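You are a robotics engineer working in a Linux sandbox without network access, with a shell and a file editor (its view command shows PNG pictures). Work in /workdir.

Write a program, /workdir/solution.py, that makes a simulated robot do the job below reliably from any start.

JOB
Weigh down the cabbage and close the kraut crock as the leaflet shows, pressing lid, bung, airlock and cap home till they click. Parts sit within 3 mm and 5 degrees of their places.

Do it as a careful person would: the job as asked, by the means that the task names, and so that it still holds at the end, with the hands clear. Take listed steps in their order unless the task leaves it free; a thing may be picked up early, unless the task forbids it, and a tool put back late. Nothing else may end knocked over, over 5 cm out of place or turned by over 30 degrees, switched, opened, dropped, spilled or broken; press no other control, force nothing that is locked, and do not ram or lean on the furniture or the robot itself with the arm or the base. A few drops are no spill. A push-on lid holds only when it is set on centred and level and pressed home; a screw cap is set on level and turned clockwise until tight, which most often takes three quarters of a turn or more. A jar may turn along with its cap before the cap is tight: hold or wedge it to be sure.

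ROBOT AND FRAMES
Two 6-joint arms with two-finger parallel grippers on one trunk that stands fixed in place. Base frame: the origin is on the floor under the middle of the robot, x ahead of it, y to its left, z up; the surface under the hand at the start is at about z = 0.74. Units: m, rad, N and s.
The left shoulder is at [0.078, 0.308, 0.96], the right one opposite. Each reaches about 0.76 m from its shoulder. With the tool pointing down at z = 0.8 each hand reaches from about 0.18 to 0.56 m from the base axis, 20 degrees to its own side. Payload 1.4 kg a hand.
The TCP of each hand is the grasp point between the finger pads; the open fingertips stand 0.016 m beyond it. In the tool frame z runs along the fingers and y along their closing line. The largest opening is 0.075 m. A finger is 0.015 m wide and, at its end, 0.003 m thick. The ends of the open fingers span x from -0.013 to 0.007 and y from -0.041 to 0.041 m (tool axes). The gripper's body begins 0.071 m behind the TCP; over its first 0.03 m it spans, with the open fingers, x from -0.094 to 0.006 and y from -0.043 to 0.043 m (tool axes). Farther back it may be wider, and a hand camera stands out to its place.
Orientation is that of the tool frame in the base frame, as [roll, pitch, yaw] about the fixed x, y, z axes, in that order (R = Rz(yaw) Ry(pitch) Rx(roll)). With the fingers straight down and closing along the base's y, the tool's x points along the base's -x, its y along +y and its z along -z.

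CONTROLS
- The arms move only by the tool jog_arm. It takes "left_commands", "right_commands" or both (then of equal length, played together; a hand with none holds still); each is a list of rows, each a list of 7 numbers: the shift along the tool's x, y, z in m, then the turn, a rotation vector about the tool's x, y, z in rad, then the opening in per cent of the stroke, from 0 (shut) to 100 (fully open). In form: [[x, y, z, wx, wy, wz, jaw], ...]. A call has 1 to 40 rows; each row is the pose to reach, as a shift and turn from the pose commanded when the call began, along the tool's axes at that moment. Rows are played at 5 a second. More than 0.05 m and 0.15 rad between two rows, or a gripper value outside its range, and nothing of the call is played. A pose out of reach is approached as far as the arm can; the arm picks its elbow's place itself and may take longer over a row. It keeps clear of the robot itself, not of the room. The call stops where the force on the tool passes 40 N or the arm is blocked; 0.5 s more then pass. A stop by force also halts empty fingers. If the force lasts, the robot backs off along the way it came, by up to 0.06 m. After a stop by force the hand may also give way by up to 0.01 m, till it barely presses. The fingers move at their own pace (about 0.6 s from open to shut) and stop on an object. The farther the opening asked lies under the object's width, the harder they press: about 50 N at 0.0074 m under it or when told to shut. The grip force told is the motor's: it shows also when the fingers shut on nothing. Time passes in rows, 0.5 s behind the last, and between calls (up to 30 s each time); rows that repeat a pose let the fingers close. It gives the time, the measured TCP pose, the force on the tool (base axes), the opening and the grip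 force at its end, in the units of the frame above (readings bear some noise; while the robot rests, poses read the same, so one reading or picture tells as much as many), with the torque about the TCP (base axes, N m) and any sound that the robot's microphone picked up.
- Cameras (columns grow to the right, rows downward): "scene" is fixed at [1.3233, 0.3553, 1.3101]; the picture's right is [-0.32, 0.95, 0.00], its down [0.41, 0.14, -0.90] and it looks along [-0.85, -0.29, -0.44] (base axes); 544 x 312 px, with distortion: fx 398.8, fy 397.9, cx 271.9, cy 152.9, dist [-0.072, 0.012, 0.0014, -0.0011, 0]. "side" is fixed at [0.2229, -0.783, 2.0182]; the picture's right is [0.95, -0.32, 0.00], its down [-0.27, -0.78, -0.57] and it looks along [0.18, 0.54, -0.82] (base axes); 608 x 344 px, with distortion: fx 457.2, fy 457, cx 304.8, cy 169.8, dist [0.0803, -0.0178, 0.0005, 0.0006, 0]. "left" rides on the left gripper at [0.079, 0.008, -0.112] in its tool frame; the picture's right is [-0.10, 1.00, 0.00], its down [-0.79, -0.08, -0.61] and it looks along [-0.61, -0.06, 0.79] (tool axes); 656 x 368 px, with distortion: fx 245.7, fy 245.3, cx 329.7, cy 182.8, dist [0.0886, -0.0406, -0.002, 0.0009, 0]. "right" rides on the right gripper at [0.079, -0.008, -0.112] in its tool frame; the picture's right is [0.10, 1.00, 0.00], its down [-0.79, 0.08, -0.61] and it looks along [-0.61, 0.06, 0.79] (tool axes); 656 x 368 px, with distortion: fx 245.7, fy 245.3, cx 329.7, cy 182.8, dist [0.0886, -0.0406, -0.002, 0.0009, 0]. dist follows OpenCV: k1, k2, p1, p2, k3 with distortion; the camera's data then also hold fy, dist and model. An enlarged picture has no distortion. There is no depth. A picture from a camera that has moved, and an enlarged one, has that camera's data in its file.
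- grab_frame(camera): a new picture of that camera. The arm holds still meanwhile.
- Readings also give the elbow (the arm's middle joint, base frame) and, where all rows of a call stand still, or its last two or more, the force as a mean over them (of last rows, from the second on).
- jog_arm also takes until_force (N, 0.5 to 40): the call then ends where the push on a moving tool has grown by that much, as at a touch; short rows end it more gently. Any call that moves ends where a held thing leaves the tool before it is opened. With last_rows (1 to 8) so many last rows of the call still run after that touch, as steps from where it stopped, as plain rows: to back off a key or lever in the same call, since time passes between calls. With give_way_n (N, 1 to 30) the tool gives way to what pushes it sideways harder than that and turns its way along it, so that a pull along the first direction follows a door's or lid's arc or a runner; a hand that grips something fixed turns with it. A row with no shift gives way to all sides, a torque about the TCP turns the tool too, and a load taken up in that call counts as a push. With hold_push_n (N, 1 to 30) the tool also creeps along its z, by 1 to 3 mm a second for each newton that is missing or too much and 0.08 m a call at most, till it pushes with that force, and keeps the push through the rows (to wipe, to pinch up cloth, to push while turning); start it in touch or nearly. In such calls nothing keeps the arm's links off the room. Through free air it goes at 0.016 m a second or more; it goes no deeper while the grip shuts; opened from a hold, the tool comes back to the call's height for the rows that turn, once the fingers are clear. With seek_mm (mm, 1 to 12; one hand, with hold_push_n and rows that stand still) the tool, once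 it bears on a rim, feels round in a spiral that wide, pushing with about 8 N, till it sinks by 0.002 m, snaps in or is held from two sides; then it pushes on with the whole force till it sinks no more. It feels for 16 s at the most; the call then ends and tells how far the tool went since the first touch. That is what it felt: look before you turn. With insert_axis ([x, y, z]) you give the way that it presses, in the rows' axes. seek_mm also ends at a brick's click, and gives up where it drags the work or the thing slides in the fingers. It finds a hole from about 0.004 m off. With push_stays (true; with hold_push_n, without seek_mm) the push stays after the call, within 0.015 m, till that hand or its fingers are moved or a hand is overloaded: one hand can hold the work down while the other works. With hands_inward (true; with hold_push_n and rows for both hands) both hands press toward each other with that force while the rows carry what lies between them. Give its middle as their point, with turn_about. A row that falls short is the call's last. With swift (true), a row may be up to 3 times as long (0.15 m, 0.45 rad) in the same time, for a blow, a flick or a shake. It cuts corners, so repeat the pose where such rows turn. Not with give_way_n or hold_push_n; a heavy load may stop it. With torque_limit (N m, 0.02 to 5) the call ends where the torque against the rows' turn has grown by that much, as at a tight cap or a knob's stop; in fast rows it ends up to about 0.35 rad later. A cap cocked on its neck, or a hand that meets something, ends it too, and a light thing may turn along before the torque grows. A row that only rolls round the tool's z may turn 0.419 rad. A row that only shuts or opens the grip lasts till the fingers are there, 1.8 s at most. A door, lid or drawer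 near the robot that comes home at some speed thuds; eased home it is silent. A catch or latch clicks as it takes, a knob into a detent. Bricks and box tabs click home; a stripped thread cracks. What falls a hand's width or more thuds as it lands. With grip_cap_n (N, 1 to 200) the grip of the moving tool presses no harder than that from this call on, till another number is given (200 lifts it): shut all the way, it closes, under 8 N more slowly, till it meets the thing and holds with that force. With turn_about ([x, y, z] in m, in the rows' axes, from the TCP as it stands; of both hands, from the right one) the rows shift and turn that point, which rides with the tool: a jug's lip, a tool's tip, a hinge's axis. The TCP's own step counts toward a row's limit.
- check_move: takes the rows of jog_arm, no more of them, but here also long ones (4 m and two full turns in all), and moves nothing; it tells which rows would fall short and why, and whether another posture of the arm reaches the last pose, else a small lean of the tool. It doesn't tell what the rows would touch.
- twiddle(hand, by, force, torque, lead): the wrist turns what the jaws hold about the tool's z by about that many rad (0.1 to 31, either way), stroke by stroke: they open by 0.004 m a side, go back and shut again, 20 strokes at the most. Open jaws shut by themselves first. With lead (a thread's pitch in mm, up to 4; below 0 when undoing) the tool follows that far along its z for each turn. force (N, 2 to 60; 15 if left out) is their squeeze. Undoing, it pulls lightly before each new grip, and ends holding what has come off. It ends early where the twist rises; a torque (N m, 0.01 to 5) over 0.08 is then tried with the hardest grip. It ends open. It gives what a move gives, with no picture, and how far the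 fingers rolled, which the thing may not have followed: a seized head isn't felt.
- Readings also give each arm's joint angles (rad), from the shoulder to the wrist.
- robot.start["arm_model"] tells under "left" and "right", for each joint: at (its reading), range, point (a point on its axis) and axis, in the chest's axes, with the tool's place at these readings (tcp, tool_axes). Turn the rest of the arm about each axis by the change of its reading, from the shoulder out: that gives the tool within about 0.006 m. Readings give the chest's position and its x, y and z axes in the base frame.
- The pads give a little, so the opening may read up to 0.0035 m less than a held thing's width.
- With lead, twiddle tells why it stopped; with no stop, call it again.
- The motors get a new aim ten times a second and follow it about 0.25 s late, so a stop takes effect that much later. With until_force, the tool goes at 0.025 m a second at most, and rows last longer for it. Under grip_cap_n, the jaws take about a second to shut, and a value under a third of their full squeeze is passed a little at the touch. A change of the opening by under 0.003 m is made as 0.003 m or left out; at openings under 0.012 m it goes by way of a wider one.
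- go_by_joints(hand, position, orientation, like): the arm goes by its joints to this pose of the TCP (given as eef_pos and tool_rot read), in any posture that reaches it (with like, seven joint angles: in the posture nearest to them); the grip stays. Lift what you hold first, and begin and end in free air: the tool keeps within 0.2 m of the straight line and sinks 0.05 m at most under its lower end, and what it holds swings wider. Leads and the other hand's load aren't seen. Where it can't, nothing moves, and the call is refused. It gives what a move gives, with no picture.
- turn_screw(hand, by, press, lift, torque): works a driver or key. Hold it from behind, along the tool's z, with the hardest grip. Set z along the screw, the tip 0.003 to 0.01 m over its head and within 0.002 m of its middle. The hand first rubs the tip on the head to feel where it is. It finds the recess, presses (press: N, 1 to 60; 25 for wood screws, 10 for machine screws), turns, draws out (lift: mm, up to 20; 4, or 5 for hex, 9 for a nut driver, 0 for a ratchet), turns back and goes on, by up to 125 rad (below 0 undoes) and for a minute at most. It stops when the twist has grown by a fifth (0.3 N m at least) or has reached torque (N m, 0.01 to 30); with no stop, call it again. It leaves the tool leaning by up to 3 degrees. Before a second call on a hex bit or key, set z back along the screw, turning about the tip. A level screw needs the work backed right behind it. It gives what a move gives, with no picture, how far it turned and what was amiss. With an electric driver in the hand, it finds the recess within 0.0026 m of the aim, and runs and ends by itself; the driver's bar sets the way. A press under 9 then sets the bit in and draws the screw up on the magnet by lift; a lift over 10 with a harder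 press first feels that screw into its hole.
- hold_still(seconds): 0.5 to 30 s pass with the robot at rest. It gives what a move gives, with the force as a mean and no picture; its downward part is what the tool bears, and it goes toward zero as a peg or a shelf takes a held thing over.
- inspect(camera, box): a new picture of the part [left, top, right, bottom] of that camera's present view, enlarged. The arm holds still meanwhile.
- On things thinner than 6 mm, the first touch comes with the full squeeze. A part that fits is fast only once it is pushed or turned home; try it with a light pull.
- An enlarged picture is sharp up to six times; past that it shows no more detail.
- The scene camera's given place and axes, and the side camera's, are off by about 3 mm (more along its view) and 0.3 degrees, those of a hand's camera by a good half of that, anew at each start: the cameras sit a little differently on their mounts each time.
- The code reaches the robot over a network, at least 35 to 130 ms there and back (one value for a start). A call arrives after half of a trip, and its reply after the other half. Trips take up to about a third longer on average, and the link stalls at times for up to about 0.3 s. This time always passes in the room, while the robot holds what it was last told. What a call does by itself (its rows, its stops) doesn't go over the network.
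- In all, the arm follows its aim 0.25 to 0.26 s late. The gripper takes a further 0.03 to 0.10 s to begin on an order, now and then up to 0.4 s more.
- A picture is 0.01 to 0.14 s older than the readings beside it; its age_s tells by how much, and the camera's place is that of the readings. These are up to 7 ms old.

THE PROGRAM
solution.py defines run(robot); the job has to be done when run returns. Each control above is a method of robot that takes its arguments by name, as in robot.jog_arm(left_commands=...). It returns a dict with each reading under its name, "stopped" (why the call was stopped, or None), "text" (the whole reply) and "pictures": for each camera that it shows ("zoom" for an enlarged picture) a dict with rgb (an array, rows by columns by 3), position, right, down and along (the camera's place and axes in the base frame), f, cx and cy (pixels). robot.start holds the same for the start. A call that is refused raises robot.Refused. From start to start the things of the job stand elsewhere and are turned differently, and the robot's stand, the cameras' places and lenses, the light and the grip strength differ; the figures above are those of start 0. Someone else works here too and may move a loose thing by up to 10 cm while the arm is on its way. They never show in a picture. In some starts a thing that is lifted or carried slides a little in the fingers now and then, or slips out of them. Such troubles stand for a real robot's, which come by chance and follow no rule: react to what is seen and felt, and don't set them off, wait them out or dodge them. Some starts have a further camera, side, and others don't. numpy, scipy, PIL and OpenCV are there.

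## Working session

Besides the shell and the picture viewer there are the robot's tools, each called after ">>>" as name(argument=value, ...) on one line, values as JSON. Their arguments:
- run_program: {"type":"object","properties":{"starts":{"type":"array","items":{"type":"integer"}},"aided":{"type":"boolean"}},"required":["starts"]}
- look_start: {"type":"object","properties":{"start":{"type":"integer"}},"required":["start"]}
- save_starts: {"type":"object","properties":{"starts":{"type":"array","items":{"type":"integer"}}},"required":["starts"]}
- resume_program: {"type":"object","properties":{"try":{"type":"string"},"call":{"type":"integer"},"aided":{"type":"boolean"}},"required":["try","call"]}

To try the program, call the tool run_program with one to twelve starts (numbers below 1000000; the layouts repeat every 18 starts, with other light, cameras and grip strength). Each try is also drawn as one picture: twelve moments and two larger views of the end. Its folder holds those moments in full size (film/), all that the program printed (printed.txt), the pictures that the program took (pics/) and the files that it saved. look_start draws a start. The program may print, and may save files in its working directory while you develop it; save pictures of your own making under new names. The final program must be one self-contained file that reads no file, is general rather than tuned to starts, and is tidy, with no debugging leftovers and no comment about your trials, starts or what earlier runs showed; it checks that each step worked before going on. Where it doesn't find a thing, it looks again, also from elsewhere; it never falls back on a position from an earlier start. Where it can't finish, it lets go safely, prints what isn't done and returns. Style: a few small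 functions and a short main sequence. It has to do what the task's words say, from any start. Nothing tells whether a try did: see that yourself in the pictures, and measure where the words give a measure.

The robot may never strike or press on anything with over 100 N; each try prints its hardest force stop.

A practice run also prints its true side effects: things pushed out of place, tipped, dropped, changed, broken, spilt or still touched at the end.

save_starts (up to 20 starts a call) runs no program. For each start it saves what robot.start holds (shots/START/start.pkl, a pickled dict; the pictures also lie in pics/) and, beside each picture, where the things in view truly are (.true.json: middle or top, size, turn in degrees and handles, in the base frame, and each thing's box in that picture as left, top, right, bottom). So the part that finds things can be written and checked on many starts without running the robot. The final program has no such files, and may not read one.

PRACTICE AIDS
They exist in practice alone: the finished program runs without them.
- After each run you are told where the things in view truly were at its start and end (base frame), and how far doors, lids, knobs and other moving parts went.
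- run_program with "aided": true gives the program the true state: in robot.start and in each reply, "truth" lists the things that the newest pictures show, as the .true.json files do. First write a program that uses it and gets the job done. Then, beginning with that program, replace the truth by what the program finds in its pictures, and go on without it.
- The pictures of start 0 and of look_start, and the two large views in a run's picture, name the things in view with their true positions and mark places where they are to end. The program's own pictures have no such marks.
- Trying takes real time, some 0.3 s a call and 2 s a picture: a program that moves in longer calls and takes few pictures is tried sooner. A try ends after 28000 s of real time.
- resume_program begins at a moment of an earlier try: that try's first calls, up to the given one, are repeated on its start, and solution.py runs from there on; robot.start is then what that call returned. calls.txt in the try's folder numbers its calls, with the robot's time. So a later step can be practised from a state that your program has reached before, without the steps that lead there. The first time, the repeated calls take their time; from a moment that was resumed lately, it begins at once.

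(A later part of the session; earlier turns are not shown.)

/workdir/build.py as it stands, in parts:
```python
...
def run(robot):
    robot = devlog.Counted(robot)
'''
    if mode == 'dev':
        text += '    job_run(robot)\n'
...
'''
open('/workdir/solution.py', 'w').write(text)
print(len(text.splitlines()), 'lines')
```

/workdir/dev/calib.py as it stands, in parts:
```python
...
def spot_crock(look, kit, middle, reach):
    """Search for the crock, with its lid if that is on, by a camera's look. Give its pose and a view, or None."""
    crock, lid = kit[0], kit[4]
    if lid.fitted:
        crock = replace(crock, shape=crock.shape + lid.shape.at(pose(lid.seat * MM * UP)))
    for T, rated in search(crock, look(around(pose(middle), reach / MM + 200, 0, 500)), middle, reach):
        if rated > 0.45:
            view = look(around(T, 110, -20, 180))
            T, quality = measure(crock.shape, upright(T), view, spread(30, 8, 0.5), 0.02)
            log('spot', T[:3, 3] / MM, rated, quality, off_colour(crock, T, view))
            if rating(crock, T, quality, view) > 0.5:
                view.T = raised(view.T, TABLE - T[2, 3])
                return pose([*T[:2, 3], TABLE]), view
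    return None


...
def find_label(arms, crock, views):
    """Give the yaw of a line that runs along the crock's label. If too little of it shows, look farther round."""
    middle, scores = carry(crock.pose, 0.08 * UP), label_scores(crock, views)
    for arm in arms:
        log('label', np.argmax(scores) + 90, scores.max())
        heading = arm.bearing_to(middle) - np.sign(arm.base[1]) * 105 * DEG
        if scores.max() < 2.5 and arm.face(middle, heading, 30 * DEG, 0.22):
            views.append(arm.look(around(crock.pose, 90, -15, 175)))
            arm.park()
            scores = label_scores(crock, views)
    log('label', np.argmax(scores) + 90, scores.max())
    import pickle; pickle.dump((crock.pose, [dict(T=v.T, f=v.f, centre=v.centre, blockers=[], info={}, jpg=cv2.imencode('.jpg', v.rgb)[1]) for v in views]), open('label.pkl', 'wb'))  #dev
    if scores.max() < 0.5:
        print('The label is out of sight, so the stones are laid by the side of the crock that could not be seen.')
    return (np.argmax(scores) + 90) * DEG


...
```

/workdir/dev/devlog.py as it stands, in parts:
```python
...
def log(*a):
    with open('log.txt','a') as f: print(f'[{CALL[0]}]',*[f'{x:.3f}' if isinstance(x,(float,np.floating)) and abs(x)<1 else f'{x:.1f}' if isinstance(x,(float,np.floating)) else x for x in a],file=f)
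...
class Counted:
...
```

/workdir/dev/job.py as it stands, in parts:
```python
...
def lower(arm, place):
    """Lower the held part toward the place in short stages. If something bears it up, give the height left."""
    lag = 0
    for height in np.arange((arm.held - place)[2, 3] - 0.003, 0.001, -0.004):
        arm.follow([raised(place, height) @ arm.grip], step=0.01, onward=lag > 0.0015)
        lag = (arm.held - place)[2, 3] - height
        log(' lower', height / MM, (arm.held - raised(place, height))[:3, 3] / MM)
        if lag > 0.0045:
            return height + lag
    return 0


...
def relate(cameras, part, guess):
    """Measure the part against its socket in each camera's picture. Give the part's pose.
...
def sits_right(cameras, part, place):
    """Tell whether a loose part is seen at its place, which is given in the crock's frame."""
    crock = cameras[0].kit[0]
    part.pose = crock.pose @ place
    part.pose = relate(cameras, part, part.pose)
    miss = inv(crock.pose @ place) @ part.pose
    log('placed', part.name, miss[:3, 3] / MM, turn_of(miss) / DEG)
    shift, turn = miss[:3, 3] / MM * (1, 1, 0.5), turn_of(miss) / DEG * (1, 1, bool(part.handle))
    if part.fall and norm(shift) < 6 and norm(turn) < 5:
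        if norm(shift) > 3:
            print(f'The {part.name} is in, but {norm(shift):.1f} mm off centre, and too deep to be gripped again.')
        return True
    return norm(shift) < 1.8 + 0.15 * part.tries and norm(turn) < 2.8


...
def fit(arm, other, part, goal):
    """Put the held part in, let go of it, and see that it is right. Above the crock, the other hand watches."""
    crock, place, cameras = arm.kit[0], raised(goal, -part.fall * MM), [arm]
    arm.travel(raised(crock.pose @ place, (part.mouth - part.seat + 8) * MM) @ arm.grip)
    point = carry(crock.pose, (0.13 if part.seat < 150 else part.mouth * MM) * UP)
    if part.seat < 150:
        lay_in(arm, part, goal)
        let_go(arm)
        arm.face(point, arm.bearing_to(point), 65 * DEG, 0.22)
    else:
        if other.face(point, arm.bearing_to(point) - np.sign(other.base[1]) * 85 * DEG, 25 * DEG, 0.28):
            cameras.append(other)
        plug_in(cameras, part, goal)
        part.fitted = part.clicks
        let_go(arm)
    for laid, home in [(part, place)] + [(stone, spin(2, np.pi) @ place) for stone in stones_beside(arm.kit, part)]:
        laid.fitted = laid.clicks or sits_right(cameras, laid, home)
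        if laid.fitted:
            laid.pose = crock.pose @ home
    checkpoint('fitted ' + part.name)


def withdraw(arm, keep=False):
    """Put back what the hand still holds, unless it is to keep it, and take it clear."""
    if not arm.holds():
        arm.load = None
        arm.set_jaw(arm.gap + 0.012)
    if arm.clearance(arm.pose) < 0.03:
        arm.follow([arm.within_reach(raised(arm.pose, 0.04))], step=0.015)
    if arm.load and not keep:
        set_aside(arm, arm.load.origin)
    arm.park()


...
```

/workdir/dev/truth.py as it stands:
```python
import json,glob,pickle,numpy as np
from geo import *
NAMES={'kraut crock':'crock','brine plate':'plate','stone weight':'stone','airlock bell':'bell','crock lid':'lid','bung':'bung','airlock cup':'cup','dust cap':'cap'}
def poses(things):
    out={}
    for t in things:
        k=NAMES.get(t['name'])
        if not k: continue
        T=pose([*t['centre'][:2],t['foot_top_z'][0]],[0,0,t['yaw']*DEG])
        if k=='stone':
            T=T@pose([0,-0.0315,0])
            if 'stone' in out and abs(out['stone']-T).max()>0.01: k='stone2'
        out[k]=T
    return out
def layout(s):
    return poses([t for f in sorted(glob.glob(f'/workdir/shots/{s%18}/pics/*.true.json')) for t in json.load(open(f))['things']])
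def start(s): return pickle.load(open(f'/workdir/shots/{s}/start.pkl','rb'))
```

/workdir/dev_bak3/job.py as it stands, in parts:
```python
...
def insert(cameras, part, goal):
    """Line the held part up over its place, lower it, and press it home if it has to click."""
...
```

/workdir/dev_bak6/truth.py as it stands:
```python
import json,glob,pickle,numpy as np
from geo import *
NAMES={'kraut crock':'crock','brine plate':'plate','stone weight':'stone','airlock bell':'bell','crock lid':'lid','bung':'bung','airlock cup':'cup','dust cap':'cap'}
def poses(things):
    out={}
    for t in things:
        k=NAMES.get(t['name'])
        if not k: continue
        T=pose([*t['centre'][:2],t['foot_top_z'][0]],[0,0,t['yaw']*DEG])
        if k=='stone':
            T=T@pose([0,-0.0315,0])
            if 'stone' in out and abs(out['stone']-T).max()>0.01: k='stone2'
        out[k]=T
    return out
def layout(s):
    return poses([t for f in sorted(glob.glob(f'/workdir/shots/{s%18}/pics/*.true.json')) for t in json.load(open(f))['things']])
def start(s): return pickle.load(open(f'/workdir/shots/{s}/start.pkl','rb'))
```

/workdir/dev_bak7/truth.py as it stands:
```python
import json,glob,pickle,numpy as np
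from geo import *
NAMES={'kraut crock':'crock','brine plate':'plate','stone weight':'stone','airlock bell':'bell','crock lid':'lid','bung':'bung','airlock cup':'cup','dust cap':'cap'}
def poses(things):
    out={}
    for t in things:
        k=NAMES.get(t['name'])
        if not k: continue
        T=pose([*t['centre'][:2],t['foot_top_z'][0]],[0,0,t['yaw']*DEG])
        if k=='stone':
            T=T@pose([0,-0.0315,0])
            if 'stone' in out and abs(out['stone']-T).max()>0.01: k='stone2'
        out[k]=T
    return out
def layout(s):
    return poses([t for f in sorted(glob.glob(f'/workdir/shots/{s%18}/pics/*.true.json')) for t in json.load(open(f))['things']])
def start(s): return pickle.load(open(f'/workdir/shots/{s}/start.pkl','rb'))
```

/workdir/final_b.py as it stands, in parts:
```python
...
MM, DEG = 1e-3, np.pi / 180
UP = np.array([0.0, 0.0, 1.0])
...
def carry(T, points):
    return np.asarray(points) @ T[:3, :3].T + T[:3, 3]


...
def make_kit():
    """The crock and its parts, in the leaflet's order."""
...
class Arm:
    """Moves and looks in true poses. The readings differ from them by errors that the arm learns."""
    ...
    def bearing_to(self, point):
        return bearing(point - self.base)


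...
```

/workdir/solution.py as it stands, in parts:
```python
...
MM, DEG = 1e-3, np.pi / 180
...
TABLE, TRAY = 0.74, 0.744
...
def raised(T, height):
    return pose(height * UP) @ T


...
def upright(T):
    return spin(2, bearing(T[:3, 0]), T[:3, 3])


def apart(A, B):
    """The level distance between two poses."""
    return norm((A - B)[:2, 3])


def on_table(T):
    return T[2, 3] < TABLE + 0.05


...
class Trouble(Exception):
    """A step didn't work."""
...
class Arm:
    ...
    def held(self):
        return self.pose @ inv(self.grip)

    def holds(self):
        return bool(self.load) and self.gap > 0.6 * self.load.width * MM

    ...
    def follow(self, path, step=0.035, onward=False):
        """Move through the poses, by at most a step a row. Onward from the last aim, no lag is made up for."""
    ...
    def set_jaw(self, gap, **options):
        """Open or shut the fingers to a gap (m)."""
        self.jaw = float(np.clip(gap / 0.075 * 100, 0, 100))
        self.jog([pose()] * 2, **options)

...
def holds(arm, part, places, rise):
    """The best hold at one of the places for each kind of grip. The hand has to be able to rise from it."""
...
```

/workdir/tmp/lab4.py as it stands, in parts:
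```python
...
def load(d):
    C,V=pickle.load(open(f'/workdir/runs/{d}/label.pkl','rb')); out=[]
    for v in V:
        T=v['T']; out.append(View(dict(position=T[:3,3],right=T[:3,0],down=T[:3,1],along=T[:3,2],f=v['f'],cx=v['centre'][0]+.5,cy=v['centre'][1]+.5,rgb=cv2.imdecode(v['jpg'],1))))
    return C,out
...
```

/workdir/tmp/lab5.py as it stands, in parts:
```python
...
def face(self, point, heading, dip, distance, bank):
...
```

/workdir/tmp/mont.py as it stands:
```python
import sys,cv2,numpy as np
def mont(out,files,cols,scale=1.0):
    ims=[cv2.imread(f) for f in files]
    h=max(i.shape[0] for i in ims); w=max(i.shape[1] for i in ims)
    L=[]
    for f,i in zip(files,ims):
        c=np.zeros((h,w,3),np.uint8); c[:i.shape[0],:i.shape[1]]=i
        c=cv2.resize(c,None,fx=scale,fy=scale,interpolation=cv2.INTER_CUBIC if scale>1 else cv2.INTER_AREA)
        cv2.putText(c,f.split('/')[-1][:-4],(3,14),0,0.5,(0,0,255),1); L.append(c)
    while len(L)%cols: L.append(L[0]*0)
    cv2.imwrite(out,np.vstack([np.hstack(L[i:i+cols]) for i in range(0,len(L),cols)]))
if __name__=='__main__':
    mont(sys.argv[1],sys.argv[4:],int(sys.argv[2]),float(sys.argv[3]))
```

```bash
cd /workdir && python3 - <<'EOF'
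p='/workdir/dev/job.py'; s=open(p).read()
s=s.replace('''    if not arm.holds():
        arm.load = None
''','''    if not arm.holds():
        if arm.load and apart(arm.held, arm.kit[0].pose) < 0.02:      # it has dropped onto its place
            arm.load.pose = raised(upright(arm.held), TABLE + arm.load.seat * MM - arm.held[2, 3])
        arm.load = None
''')
open(p,'w').write(s)
EOF
python3 build.py dev && python3 - <<'EOF'
s=open('/workdir/solution.py').read()
s=s.replace('1.8 + 0.15 * part.tries','(0.1 if part.name == "plate" and part.tries == 1 else 1.8 + 0.15 * part.tries)')
s=s.replace('scores.max() < 2.5 and','scores.max() < 25 and')
s=s.replace('''        lag = (arm.held - place)[2, 3] - height
''','''        lag = (arm.held - place)[2, 3] - height
        if arm.load.tries == 1 and DROP[0] and arm.load.name == DROP[0] and not on_table(place) and (arm.held[2, 3] - TABLE) / MM - arm.load.seat < 16:
            DROP[0] = None; log('TEST DROP', arm.load.name)
            arm.set_jaw(arm.gap + 0.009); arm.follow([raised(arm.pose, 0.03)], step=0.015); arm.set_jaw(0)
            raise Trouble('test drop')
''')
s=s.replace('''    robot = devlog.Counted(robot)
''','''    robot = devlog.Counted(robot)
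    DROP[0] = ['stone', 'lid', 'cap', 'bung'][int(robot.start['left_eef_pos'][0] * 1e4) % 4]
''')
s+='\nDROP = [None]\n'
open('/workdir/solution.py','w').write(s)
EOF
python3 -c "import ast;ast.parse(open('/workdir/solution.py').read())"; grep -c "DROP" solution.py
```

```text
1194 lines
4
```

>>> run_program(starts=[20022,20033,92,89,20016,87,20030,20005])

```text
start 20022: the program ran to its end; ended at 728 s after 487 calls; force stops 0; side effects: none; picture: runs/039_start20022/film.png
truly, at the start (base frame, m): kraut crock middle [0.555, 0.009, 0.82], turned -99.0 degrees; brine plate middle [0.625, 0.265, 0.762], turned -90.0 degrees; stone weight middle [0.47, 0.351, 0.761], turned 0.0 degrees; stone weight middle [0.47, 0.241, 0.761], turned 0.0 degrees; airlock bell middle [0.49, -0.35, 0.767], turned -90.0 degrees; crock lid middle [0.62, -0.275, 0.762], turned -90.0 degrees; bung middle [0.49, -0.21, 0.758], turned -90.0 degrees; airlock cup middle [0.48, -0.28, 0.783], turned -90.0 degrees; dust cap middle [0.535, -0.405, 0.752], turned -90.0 degrees; crock weights tray middle [0.555, 0.305, 0.747], turned -90.0 degrees
truly, at the end (base frame, m): kraut crock middle [0.555, 0.009, 0.82], turned -99.0 degrees; brine plate middle [0.556, 0.008, 0.863], turned -117.0 degrees; stone weight middle [0.584, 0.005, 0.866], turned -99.0 degrees; stone weight middle [0.525, 0.016, 0.866], turned 81.0 degrees; airlock bell middle [0.555, 0.01, 0.968], turned -50.0 degrees; crock lid middle [0.555, 0.009, 0.909], turned -41.0 degrees; bung middle [0.555, 0.009, 0.927], turned -70.0 degrees; airlock cup middle [0.555, 0.009, 0.958], turned -60.0 degrees; dust cap middle [0.555, 0.009, 0.994], turned -45.0 degrees; airlock parts tray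 middle [0.555, -0.305, 0.751], turned -90.0 degrees; crock weights tray middle [0.555, 0.305, 0.747], turned -90.0 degrees; folded blue t-shirt middle [0.549, 0.726, 0.789], turned 90.0 degrees; folded blue t-shirt middle [0.533, 0.725, 0.769], turned 91.0 degrees
Looking again, as test drop.
Looking again, as the stone is not where it should be.
The crock is weighed down and closed.

start 20033: the program ran to its end; ended at 1120 s after 744 calls; force stops 0; side effects: none; picture: runs/039_start20033/film.png
truly, at the start (base frame, m): kraut crock middle [0.554, -0.057, 0.82], turned 103.0 degrees; brine plate middle [0.629, 0.173, 0.762], turned -89.0 degrees; stone weight middle [0.474, 0.257, 0.761], turned 1.0 degrees; stone weight middle [0.475, 0.147, 0.761], turned 1.0 degrees; airlock bell middle [0.536, -0.387, 0.767], turned 144.0 degrees; crock lid middle [0.639, -0.311, 0.762], turned -88.0 degrees; bung middle [0.506, -0.251, 0.758], turned -88.0 degrees; airlock cup middle [0.499, -0.321, 0.783], turned -88.0 degrees; dust cap middle [0.559, -0.444, 0.752], turned -88.0 degrees; airlock parts tray middle [0.575, -0.343, 0.751], turned -88.0 degrees; crock weights tray middle [0.559, 0.212, 0.747], turned -89.0 degrees
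truly, at the end (base frame, m): kraut crock middle [0.554, -0.057, 0.82], turned 103.0 degrees; brine plate middle [0.551, -0.056, 0.863], turned -113.0 degrees; stone weight middle [0.583, -0.048, 0.866], turned -77.0 degrees; stone weight middle [0.524, -0.062, 0.866], turned 104.0 degrees; airlock bell middle [0.555, -0.057, 0.968], turned 178.0 degrees; crock lid middle [0.554, -0.057, 0.909], turned -40.0 degrees; bung middle [0.554, -0.057, 0.927], turned -67.0 degrees; airlock cup middle [0.554, -0.056, 0.958], turned -58.0 degrees; dust cap middle [0.556, -0.058, 1.0], turned -46.0 degrees; airlock parts tray middle [0.575, -0.343, 0.751], turned -88.0 degrees; folded blue t-shirt middle [0.599, 0.676, 0.789], turned 90.0 degrees
Looking again, as test drop.
Looking again, as the cap is not where it should be.
Looking again, as the cap is not where it should be.
Looking again, as the cap is not where it should be.
Looking again, as the cap is not where it should be.
Looking again, as the cap is not where it should be.
Looking again, as the cap is not where it should be.
Looking again, as the cap is not where it should be.
Stopped, as the cap would not go to its place. Not fitted: cap

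start 92: the program ran to its end; ended at 751 s after 474 calls; force stops 0; side effects: none; picture: runs/039_start92/film.png
truly, at the start (base frame, m): kraut crock middle [0.556, 0.025, 0.82], turned 87.0 degrees; brine plate middle [0.675, 0.315, 0.762], turned -90.0 degrees; stone weight middle [0.52, 0.401, 0.761], turned 0.0 degrees; stone weight middle [0.52, 0.291, 0.761], turned 0.0 degrees; airlock bell middle [0.54, -0.3, 0.767], turned -90.0 degrees; crock lid middle [0.67, -0.225, 0.762], turned -90.0 degrees; bung middle [0.54, -0.16, 0.758], turned -90.0 degrees; airlock cup middle [0.53, -0.23, 0.783], turned -90.0 degrees; dust cap middle [0.585, -0.355, 0.752], turned -90.0 degrees; crock weights tray middle [0.605, 0.355, 0.747], turned -90.0 degrees
truly, at the end (base frame, m): kraut crock middle [0.556, 0.025, 0.82], turned 87.0 degrees; brine plate middle [0.556, 0.024, 0.863], turned -120.0 degrees; stone weight middle [0.586, 0.023, 0.866], turned -92.0 degrees; stone weight middle [0.526, 0.026, 0.866], turned 86.0 degrees; airlock bell middle [0.557, 0.025, 0.968], turned -55.0 degrees; crock lid middle [0.556, 0.025, 0.909], turned -82.0 degrees; bung middle [0.556, 0.025, 0.927], turned -72.0 degrees; airlock cup middle [0.556, 0.025, 0.958], turned -71.0 degrees; dust cap middle [0.556, 0.025, 0.994], turned -44.0 degrees
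Looking again, as the left arm stopped in row 5 (left hand): the held thing left the tool; the commanded pose is now the measured one.
Looking again, as test drop.
The crock is weighed down and closed.

start 89: the program ran to its end; ended at 743 s after 502 calls; force stops 0; side effects: none; picture: runs/039_start89/film.png
truly, at the start (base frame, m): kraut crock middle [0.554, -0.057, 0.82], turned 103.0 degrees; brine plate middle [0.629, 0.173, 0.762], turned -89.0 degrees; stone weight middle [0.474, 0.257, 0.761], turned 1.0 degrees; stone weight middle [0.475, 0.147, 0.761], turned 1.0 degrees; airlock bell middle [0.536, -0.387, 0.767], turned 144.0 degrees; crock lid middle [0.639, -0.311, 0.762], turned -88.0 degrees; bung middle [0.506, -0.251, 0.758], turned -88.0 degrees; airlock cup middle [0.499, -0.321, 0.783], turned -88.0 degrees; dust cap middle [0.559, -0.444, 0.752], turned -88.0 degrees; crock weights tray middle [0.559, 0.212, 0.747], turned -89.0 degrees
truly, at the end (base frame, m): kraut crock middle [0.554, -0.057, 0.82], turned 103.0 degrees; brine plate middle [0.555, -0.056, 0.863], turned -114.0 degrees; stone weight middle [0.583, -0.05, 0.866], turned -74.0 degrees; stone weight middle [0.524, -0.064, 0.866], turned 104.0 degrees; airlock bell middle [0.555, -0.056, 0.968], turned -176.0 degrees; crock lid middle [0.554, -0.057, 0.909], turned -41.0 degrees; bung middle [0.554, -0.057, 0.927], turned -68.0 degrees; airlock cup middle [0.554, -0.057, 0.958], turned -58.0 degrees; dust cap middle [0.554, -0.057, 0.994], turned -48.0 degrees; folded blue t-shirt middle [0.599, 0.676, 0.789], turned 90.0 degrees; airlock parts tray middle [0.575, -0.343, 0.751], turned -88.0 degrees; folded blue t-shirt middle [0.583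, 0.675, 0.769], turned 91.0 degrees; crock weights tray middle [0.559, 0.212, 0.747], turned -89.0 degrees
Looking again, as test drop.
The crock is weighed down and closed.

start 20016: the program ran to its end; ended at 521 s after 302 calls; force stops 0; side effects: none; picture: runs/039_start20016/film.png
truly, at the start (base frame, m): kraut crock middle [0.554, 0.012, 0.82], turned -135.0 degrees; brine plate middle [0.625, 0.265, 0.762], turned -90.0 degrees; stone weight middle [0.47, 0.351, 0.761], turned 0.0 degrees; stone weight middle [0.47, 0.241, 0.761], turned 0.0 degrees; airlock bell middle [0.491, -0.308, 0.767], turned -176.0 degrees; crock lid middle [0.598, -0.253, 0.762], turned -86.0 degrees; bung middle [0.464, -0.197, 0.758], turned -86.0 degrees; airlock cup middle [0.459, -0.267, 0.783], turned -86.0 degrees; dust cap middle [0.521, -0.388, 0.752], turned -86.0 degrees; crock weights tray middle [0.555, 0.305, 0.747], turned -90.0 degrees
truly, at the end (base frame, m): kraut crock middle [0.554, 0.012, 0.82], turned -135.0 degrees; brine plate middle [0.554, 0.011, 0.863], turned -117.0 degrees; stone weight middle [0.576, -0.008, 0.866], turned -132.0 degrees; stone weight middle [0.532, 0.033, 0.866], turned 46.0 degrees; airlock bell middle [0.491, -0.308, 0.767], turned -176.0 degrees; crock lid middle [0.554, 0.012, 0.91], turned -39.0 degrees; bung middle [0.464, -0.197, 0.758], turned -86.0 degrees; airlock cup middle [0.459, -0.267, 0.783], turned -86.0 degrees; dust cap middle [0.521, -0.388, 0.752], turned -86.0 degrees; airlock parts tray middle [0.535, -0.287, 0.751], turned -86.0 degrees; crock weights tray middle [0.555, 0.305, 0.747], turned -90.0 degrees; folded blue t-shirt middle [0.549, 0.726, 0.789], turned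 90.0 degrees
Looking again, as test drop.
Looking again, as the crock was not found.
Looking again, as the crock was not found.
Looking again, as the crock was not found.
Looking again, as the crock was not found.
Looking again, as the crock was not found.
Looking again, as the crock was not found.
Looking again, as the crock was not found.
Stopped, as the lid would not go to its place. Not fitted: lid, bung, cup, bell, cap

start 87: the program ran to its end; ended at 750 s after 490 calls; force stops 0; side effects: none; picture: runs/039_start87/film.png
truly, at the start (base frame, m): kraut crock middle [0.561, 0.084, 0.82], turned 57.0 degrees; brine plate middle [0.675, 0.315, 0.762], turned -90.0 degrees; stone weight middle [0.52, 0.401, 0.761], turned 0.0 degrees; stone weight middle [0.52, 0.291, 0.761], turned 0.0 degrees; airlock bell middle [0.535, -0.324, 0.767], turned -123.0 degrees; crock lid middle [0.67, -0.225, 0.762], turned -90.0 degrees; bung middle [0.54, -0.16, 0.758], turned -90.0 degrees; airlock cup middle [0.53, -0.23, 0.783], turned -90.0 degrees; dust cap middle [0.585, -0.355, 0.752], turned -90.0 degrees; crock weights tray middle [0.605, 0.355, 0.747], turned -90.0 degrees
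truly, at the end (base frame, m): kraut crock middle [0.561, 0.084, 0.82], turned 57.0 degrees; brine plate middle [0.561, 0.085, 0.863], turned -113.0 degrees; stone weight middle [0.585, 0.067, 0.866], turned -122.0 degrees; stone weight middle [0.535, 0.101, 0.866], turned 57.0 degrees; airlock bell middle [0.562, 0.084, 0.968], turned -80.0 degrees; crock lid middle [0.561, 0.084, 0.909], turned -29.0 degrees; bung middle [0.561, 0.084, 0.927], turned -67.0 degrees; airlock cup middle [0.561, 0.084, 0.958], turned -60.0 degrees; dust cap middle [0.561, 0.084, 0.994], turned -17.0 degrees
Looking again, as test drop.
The crock is weighed down and closed.

start 20030: the program ran to its end; ended at 667 s after 381 calls; force stops 0; side effects: none; picture: runs/039_start20030/film.png
truly, at the start (base frame, m): kraut crock middle [0.608, 0.06, 0.82], turned 44.0 degrees; brine plate middle [0.675, 0.315, 0.762], turned -90.0 degrees; stone weight middle [0.52, 0.401, 0.761], turned 0.0 degrees; stone weight middle [0.52, 0.291, 0.761], turned 0.0 degrees; airlock bell middle [0.54, -0.3, 0.767], turned -90.0 degrees; crock lid middle [0.67, -0.225, 0.762], turned -90.0 degrees; bung middle [0.54, -0.16, 0.758], turned -90.0 degrees; airlock cup middle [0.53, -0.23, 0.783], turned -90.0 degrees; dust cap middle [0.585, -0.355, 0.752], turned -90.0 degrees; crock weights tray middle [0.605, 0.355, 0.747], turned -90.0 degrees
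truly, at the end (base frame, m): kraut crock middle [0.608, 0.06, 0.82], turned 44.0 degrees; brine plate middle [0.609, 0.058, 0.863], turned -116.0 degrees; stone weight middle [0.628, 0.039, 0.866], turned -135.0 degrees; stone weight middle [0.587, 0.084, 0.866], turned 44.0 degrees; airlock bell middle [0.54, -0.3, 0.767], turned -90.0 degrees; crock lid middle [0.608, 0.06, 0.91], turned -13.0 degrees; bung middle [0.54, -0.16, 0.758], turned -90.0 degrees; airlock cup middle [0.53, -0.23, 0.783], turned -90.0 degrees; dust cap middle [0.585, -0.355, 0.752], turned -90.0 degrees
Looking again, as the stone is not where it should be.
Looking again, as test drop.
Looking again, as the crock was not found.
Looking again, as the crock was not found.
Looking again, as the crock was not found.
Looking again, as the crock was not found.
Looking again, as the crock was not found.
Looking again, as the crock was not found.
Looking again, as the crock was not found.
Stopped, as the lid would not go to its place. Not fitted: lid, bung, cup, bell, cap

start 20005: the program ran to its end; ended at 678 s after 396 calls; force stops 0; side effects: none; picture: runs/039_start20005/film.png
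truly, at the start (base frame, m): kraut crock middle [0.336, 0.447, 0.82], turned 0.0 degrees; brine plate middle [0.219, 0.665, 0.762], turned -45.0 degrees; stone weight middle [0.049, 0.616, 0.761], turned 45.0 degrees; stone weight middle [0.127, 0.538, 0.761], turned 45.0 degrees; airlock bell middle [0.559, 0.134, 0.767], turned -45.0 degrees; crock lid middle [0.598, 0.279, 0.762], turned -45.0 degrees; bung middle [0.46, 0.233, 0.758], turned -45.0 degrees; airlock cup middle [0.502, 0.177, 0.783], turned -45.0 degrees; dust cap middle [0.629, 0.127, 0.752], turned -45.0 degrees; crock weights tray middle [0.141, 0.643, 0.747], turned -45.0 degrees
truly, at the end (base frame, m): kraut crock middle [0.336, 0.447, 0.82], turned 0.0 degrees; brine plate middle [0.336, 0.446, 0.863], turned -88.0 degrees; stone weight middle [0.335, 0.418, 0.866], turned 178.0 degrees; stone weight middle [0.335, 0.479, 0.866], turned -1.0 degrees; airlock bell middle [0.336, 0.447, 0.968], turned 1.0 degrees; crock lid middle [0.336, 0.447, 0.909], turned -15.0 degrees; bung middle [0.336, 0.447, 0.927], turned -14.0 degrees; airlock cup middle [0.336, 0.447, 0.958], turned -1.0 degrees; dust cap middle [0.336, 0.447, 0.994], turned -1.0 degrees; crock weights tray middle [0.141, 0.643, 0.747], turned -45.0 degrees
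Looking again, as test drop.
The crock is weighed down and closed.
```

```bash
cd /workdir && grep -A14 "TEST DROP" runs/039_start20033/log.txt | cut -c1-120; grep -A8 "TEST DROP" runs/039_start20016/log.txt | cut -c1-120; for d in 92 89 87 20005; do grep -A9 "TEST DROP" runs/039_start$d/log.txt | grep "DROP\|sight\|grip" | cut -c1-120; done; grep -h label runs/039*/log.txt | tr '\n' ' '; grep -B3 "TROUBLE the stone" runs/039_start20022/log.txt runs/039_start20030/log.txt | cut -c1-140
```

```text
[653] TEST DROP cap
[656] TROUBLE test drop
[656] checkpoint recovering
[663] spot [554.2 -57.2 739.8] 0.723 0.797 0.028
[664] crock shift [-1.9  0.1 -1.1]
[666] survey
[666] plan cap right 60.0 0.043 5.9 [556.1 -57.3 987.1]
[669] sight cap [-2.8 -4.1  0.5] [ 0.1 -0.1  0.6] 0.266 0.343
[669] TROUBLE the cap is not where it should be
[669] checkpoint recovering
[675] spot [554.  -56.9 739.6] 0.712 0.800 0.067
[676] crock shift [-2.   0.5 -1.1]
[678] survey
[678] plan cap right 60.0 0.043 5.9 [556.1 -57.3 987.1]
[681] sight cap [-2.5 -3.6  0.8] [ 0.1 -0.1  0.2] 0.268 0.349
[238] TEST DROP lid
[241] TROUBLE test drop
[241] checkpoint recovering
[252] TROUBLE the crock was not found
[252] checkpoint recovering
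[260] TROUBLE the crock was not found
[260] checkpoint recovering
[268] TROUBLE the crock was not found
[268] checkpoint recovering
[409] TEST DROP cap
[424] sight cap [2.9 1.5 2.6] [-0.2  0.   1.5] 0.884 0.196
[426] sight cap [ 0.4  1.  -0.3] [-0.4 -0.2  1.1] 0.850 0.185
[451] TEST DROP cap
[467] sight cap [-1.2 -0.7  1.6] [-0.1  0.7 -0.6] 0.860 0.182
[469] sight cap [-0.3 -0.4  0.1] [0.  0.5 0.5] 0.916 0.174
[170] TEST DROP stone
[188] sight stone [-4.4  4.  -0.8] [0.2 0.  0.8] 0.853 0.048
[190] sight stone [-0.9 -2.   0.5] [ 0.1  0.1 -0.2] 0.918 0.027
[118] TEST DROP stone
[31] label 360 33.2 [31] label 360 33.2 [31] label 360 33.2 [35] label 226 33.0 [35] label 226 33.0 [35] label 226 33.0 [35] label 260 33.1 [35] label 260 33.1 [35] label 260 33.1 [37] label 404 19.7 [40] label 404 19.7 [43] label 404 20.3 [35] label 103 3.0 [38] label 103 4.0 [41] label 103 4.0 [35] label 416 13.0 [38] label 416 13.0 [41] label 416 14.3 [35] label 102 3.7 [38] label 103 4.4 [41] label 103 4.4 [35] label 446 3.5 [38] label 446 3.7 [41] label 446 4.7 runs/039_start20022/log.txt-[270] placed stone [-0.3 -0.9  0. ] [-1.1 -0.2 -0.5]
runs/039_start20022/log.txt-[271]  socket left [-0.2  0.1  0. ] [-0.1 -0.2 -0. ] 0.843
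runs/039_start20022/log.txt-[271]  part [0. 0. 0.] [0. 0. 0.] 0.000
runs/039_start20022/log.txt:[271] TROUBLE the stone is not where it should be
--
runs/039_start20030/log.txt-[285] placed stone [ 0.5 -1.7 -0. ] [-1.1  0.1  0.1]
runs/039_start20030/log.txt-[286]  socket left [ 0.1 -0.1 -0. ] [-0.  -0.2  0. ] 0.881
runs/039_start20030/log.txt-[286]  part [0. 0. 0.] [ 0.  0. -0.] 0.000
runs/039_start20030/log.txt:[286] TROUBLE the stone is not where it should be
```

```bash
cd /workdir && grep "plan\|placed\|TROUBLE\|DROP\|survey" runs/039_start20022/log.txt | cut -c1-110 | head -22; echo; grep "plan\|placed\|TROUBLE\|DROP\|survey" runs/039_start20030/log.txt | cut -c1-110 | head -18; python3 tmp/mont.py tmp/m.png 3 0.8 runs/039_start20022/v270* runs/039_start20022/v271* runs/039_start20033/v669* runs/039_start20030/v285* runs/039_start20030/v286* runs/039_start20033/v652*; grep -B3 "TROUBLE the stone" runs/03[1-8]*/log.txt | grep -B1 TROUBLE | cut -c1-130
```

```text
[37] survey plate 0.73 [624.2 257.1 742.4] stone 0.73 [471.1 204.1 740.6] stone 0.68 [473.8 315.6 739.4]
[39] survey plate 0.73 [624.2 257.1 742.4] stone 0.73 [471.1 204.1 740.6] stone 0.68 [473.8 315.6 739.4] lid 0
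[39] checkpoint surveyed
[39] plan plate left 45.0 0.016 5.5 [555.4   0.2 845. ]
[80] placed plate [ 1.  -0.8 -0. ] [-0.  0.  0.]
[80] plan plate right 45.0 0.016 5.6 [555.9  -0.1 846.8]
[118] placed plate [-0.  -0.8 -0. ] [ 0.1  0.2 -0.1]
[118] plan stone left 35.0 0.040 7.9 [554.9   1.2 849.8]
[158] TEST DROP stone
[161] TROUBLE test drop
[171] survey stone 0.62 [471.5 314.2 743.4]
[173] survey stone 0.62 [471.5 314.2 743.4] lid 0.68 [ 613.7 -286.6  741.9] bung 0.79 [ 481.6 -222.1  745.3] c
[173] plan stone right 40.0 0.012 6.8 [556.5   1.3 851.4]
[229] placed stone [ 0.7  0.7 -0. ] [ 0.2  0.6 -0.3]
[229] plan stone left 50.0 0.040 8.1 [555.5   0.9 850.1]
[270] placed stone [-0.3 -0.9  0. ] [-1.1 -0.2 -0.5]
[271] TROUBLE the stone is not where it should be
[280] survey
[282] survey lid 0.67 [ 612.6 -287.2  743.1] bung 0.78 [ 480.8 -222.8  747.1] cup 0.63 [ 473.1 -291.3  745.5] 
[282] plan lid right 45.0 0.042 5.7 [553.4   3.  895.9]
[309] plan bung right 45.0 0.032 5.3 [556.6  -1.8 914.8]
[339] plan cup right 50.0 0.036 5.5 [556.3  -2.3 920.9]

[45] survey plate 0.83 [664.  322.7 743.5] stone 0.76 [513.1 267.3 741.1] stone 0.76 [513.3 378.2 741.2]
[47] survey plate 0.83 [664.  322.7 743.5] stone 0.76 [513.1 267.3 741.1] stone 0.76 [513.3 378.2 741.2] lid 0
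[47] checkpoint surveyed
[47] plan plate left 45.0 0.016 5.7 [605.6  66.6 845. ]
[93] placed plate [ 0.5  0.5 -0. ] [-0.5  0.1 -0.2]
[93] plan plate left 45.0 0.016 5.8 [605.7  64.2 845.1]
[137] placed plate [ 0.9 -0.9  0. ] [-0.1 -0.1  0. ]
[137] plan stone left 35.0 0.040 8.5 [605.7  66.8 850.8]
[185] placed stone [ 0.6  2.3 -0. ] [ 0.1 -0.5  0.7]
[185] plan stone right 50.0 0.012 10.5 [606.4  67.8 849.9]
[232] placed stone [ 0.5  1.  -0. ] [-0.3  0.2 -0.3]
[232] plan stone left 50.0 0.040 7.9 [605.3  65.7 850.6]
[285] placed stone [ 0.5 -1.7 -0. ] [-1.1  0.1  0.1]
[286] TROUBLE the stone is not where it should be
[295] survey
[297] survey lid 0.77 [ 667.3 -219.7  742.2] bung 0.81 [ 535.5 -156.6  743.8] cup 0.69 [ 527.7 -226.1  743.3] 
[297] plan lid right 55.0 0.042 7.6 [607.1  67.9 892.2]
[318] TEST DROP lid
runs/031_start96/log.txt-[112] sight stone [ 0.5 19.5  3.8] [ 0.2 -0.1  4.7] 0.150 0.200
runs/031_start96/log.txt:[112] TROUBLE the stone is not where it should be
--
runs/038_start20030/log.txt-[388]  part [0. 0. 0.] [ 0.  0. -0.] 0.000
runs/038_start20030/log.txt:[388] TROUBLE the stone is not where it should be
```

View /workdir/tmp/m.png

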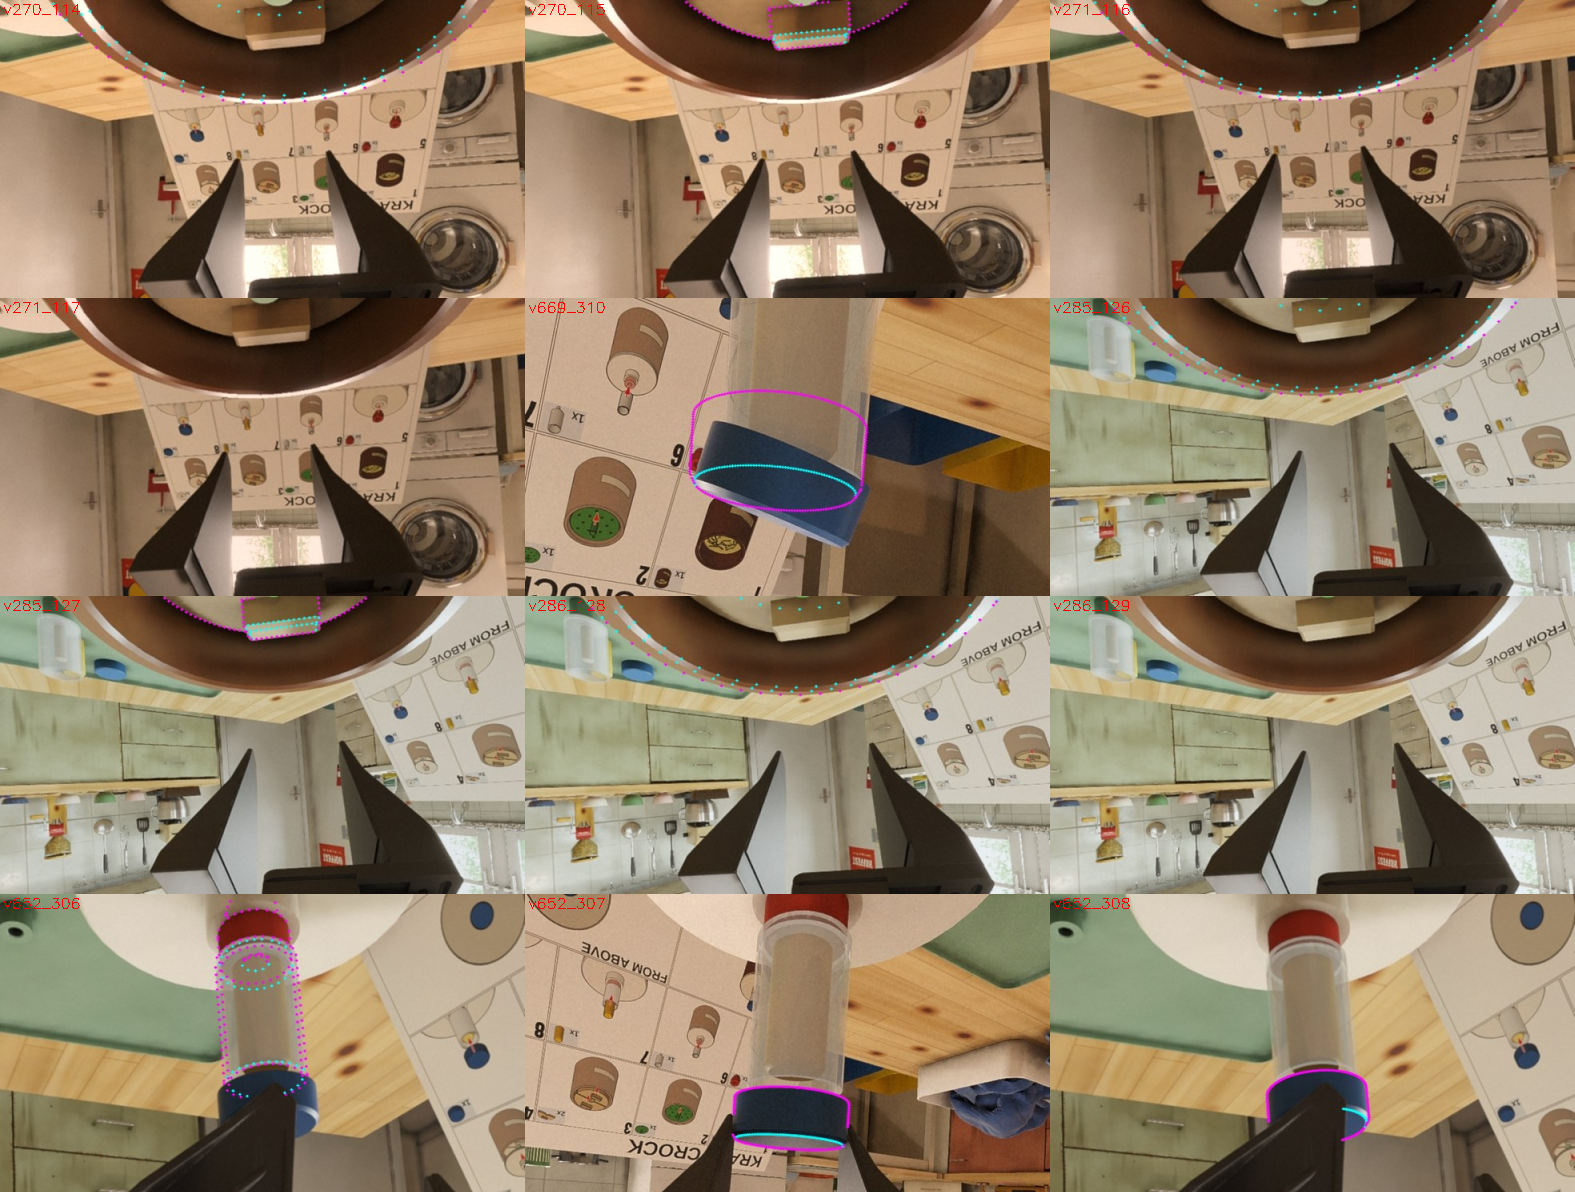

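```bash
cd /workdir && cat > tmp/f4.py <<'EOF'
import sys,types,builtins,glob,re
sys.path.insert(0,'/workdir/dev')
builtins.log=builtins.show=lambda *a,**k:None
import truth,pickle
from job import *
np.set_printoptions(precision=2,suppress=True,linewidth=200)
for d in sorted(glob.glob('/workdir/runs/03[69]*')):
    s=int(d.split('start')[1]); f=sorted(glob.glob(d+'/cp_*.pkl'),key=lambda f:int(f.split('_')[-1][:-4]))[0]
    st=pickle.load(open(f,'rb')); kit=make_kit()
    for p,(T,fi,o) in zip(kit,st['kit']): p.pose=T
    out=[]
    for dd in st['arms']:
        arm=Arm.__new__(Arm); arm.__dict__.update(dd); arm.kit=kit; arm.load=None; arm.gap=0.049
        got=[]; arm.travel=lambda T:got.append(T)
        point=carry(kit[0].pose,0.13*UP)
        for dip,dist in eval(sys.argv[1]):
            got.clear()
            if arm.face(point,arm.bearing_to(point),dip*DEG,dist):
                e=(got[0]@arm.mount)[:3,3]-point
                out.append(f'{arm.side[0]}{dip}: dip {np.degrees(np.arctan2(e[2],norm(e[:2]))):.0f} d {norm(e):.2f}')
            else: out.append(f'{arm.side[0]}{dip}: NONE        ')
    print(d[-14:],s%18,*out,sep=' | ')
EOF
python3 tmp/f4.py "((65,0.22),(55,0.22))"
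```

```text
/036_start1008 | 0 | l65: dip 45 d 0.30 | l55: dip 45 d 0.30 | r65: dip 45 d 0.30 | r55: dip 45 d 0.30
/036_start3010 | 4 | l65: dip 45 d 0.30 | l55: dip 35 d 0.30 | r65: dip 45 d 0.30 | r55: dip 35 d 0.30
/036_start4003 | 7 | l65: dip 65 d 0.26 | l55: dip 55 d 0.26 | r65: NONE         | r55: NONE        
ns/036_start70 | 16 | l65: dip 45 d 0.26 | l55: dip 45 d 0.26 | r65: NONE         | r55: dip 35 d 0.30
ns/036_start73 | 1 | l65: dip 45 d 0.26 | l55: dip 45 d 0.26 | r65: dip 45 d 0.26 | r55: dip 45 d 0.26
ns/036_start87 | 15 | l65: dip 45 d 0.26 | l55: dip 45 d 0.26 | r65: NONE         | r55: dip 35 d 0.30
ns/036_start89 | 17 | l65: NONE         | l55: dip 35 d 0.30 | r65: dip 45 d 0.26 | r55: dip 45 d 0.26
ns/036_start97 | 7 | l65: dip 65 d 0.26 | l55: dip 55 d 0.26 | r65: NONE         | r55: NONE        
039_start20005 | 7 | l65: dip 65 d 0.26 | l55: dip 55 d 0.26 | r65: NONE         | r55: NONE        
039_start20016 | 0 | l65: dip 45 d 0.30 | l55: dip 45 d 0.30 | r65: dip 45 d 0.30 | r55: dip 45 d 0.30
039_start20022 | 6 | l65: NONE         | l55: dip 35 d 0.30 | r65: dip 45 d 0.30 | r55: dip 45 d 0.30
039_start20030 | 14 | l65: dip 45 d 0.30 | l55: dip 35 d 0.30 | r65: NONE         | r55: dip 35 d 0.30
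039_start20033 | 17 | l65: NONE         | l55: dip 35 d 0.30 | r65: dip 45 d 0.26 | r55: dip 45 d 0.26
ns/039_start87 | 15 | l65: dip 45 d 0.26 | l55: dip 45 d 0.26 | r65: NONE         | r55: dip 35 d 0.30
ns/039_start89 | 17 | l65: NONE         | l55: dip 35 d 0.30 | r65: dip 45 d 0.26 | r55: dip 45 d 0.26
ns/039_start92 | 2 | l65: dip 45 d 0.26 | l55: dip 45 d 0.26 | r65: dip 45 d 0.30 | r55: dip 45 d 0.30
```

```bash
cd /workdir && python3 - <<'EOF'
p='/workdir/dev/job.py'; s=open(p).read()
s=s.replace('''        arm.face(point, arm.bearing_to(point), 65 * DEG, 0.22)
''','''        for dip in (65, 55, 45):
            if arm.face(point, arm.bearing_to(point), dip * DEG, 0.22):
                break
''')
s=s.replace('''    part.pose = crock.pose @ place
    part.pose = relate(cameras, part, part.pose)
''','''    part.pose, part.fitted = crock.pose @ place, False
    part.pose = relate(cameras, part, part.pose)
''')
open(p,'w').write(s)
p='/workdir/dev/calib.py'; s=open(p).read()
s=s.replace("    if lid.fitted:\n","    if lid.pose is not None and not on_table(lid.pose):\n")
open(p,'w').write(s)
EOF
cat > tmp/stress.py <<'EOF'
import sys
s=open('/workdir/solution.py').read()
s=s.replace('''        lag = (arm.held - place)[2, 3] - height
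''','''        lag = (arm.held - place)[2, 3] - height
        if arm.load.tries == 1 and DROP[0] and arm.load.name == DROP[0] and not on_table(place) and (arm.held[2, 3] - TABLE) / MM - arm.load.seat < 16:
            DROP[0] = None; log('TEST DROP', arm.load.name)
            arm.set_jaw(arm.gap + 0.009); arm.follow([raised(arm.pose, 0.03)], step=0.015); arm.set_jaw(0)
            raise Trouble('test drop')
''')
s=s.replace('''    robot = devlog.Counted(robot)
''',f'''    robot = devlog.Counted(robot)
    DROP[0] = {sys.argv[1]}[int(robot.start['left_eef_pos'][0] * 1e4) % 4]
''')
s+='\nDROP = [None]\n'
open('/workdir/solution.py','w').write(s)
EOF
python3 build.py dev && python3 tmp/stress.py "['bung','lid','plate','bung']" && sed -n '/^def sits_right/,/^def stones_beside/p' solution.py
```

```text
1196 lines
def sits_right(cameras, part, place):
    """Tell whether a loose part is seen at its place, which is given in the crock's frame."""
    crock = cameras[0].kit[0]
    part.pose, part.fitted = crock.pose @ place, False
    part.pose = relate(cameras, part, part.pose)
    miss = inv(crock.pose @ place) @ part.pose
    log('placed', part.name, miss[:3, 3] / MM, turn_of(miss) / DEG)
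    shift, turn = miss[:3, 3] / MM * (1, 1, 0.5), turn_of(miss) / DEG * (1, 1, bool(part.handle))
    if part.fall and norm(shift) < 6 and norm(turn) < 5:
        if norm(shift) > 3:
            print(f'The {part.name} is in, but {norm(shift):.1f} mm off centre, and too deep to be gripped again.')
        return True
    return norm(shift) < 1.8 + 0.15 * part.tries and norm(turn) < 2.8


def stones_beside(kit, part):
```

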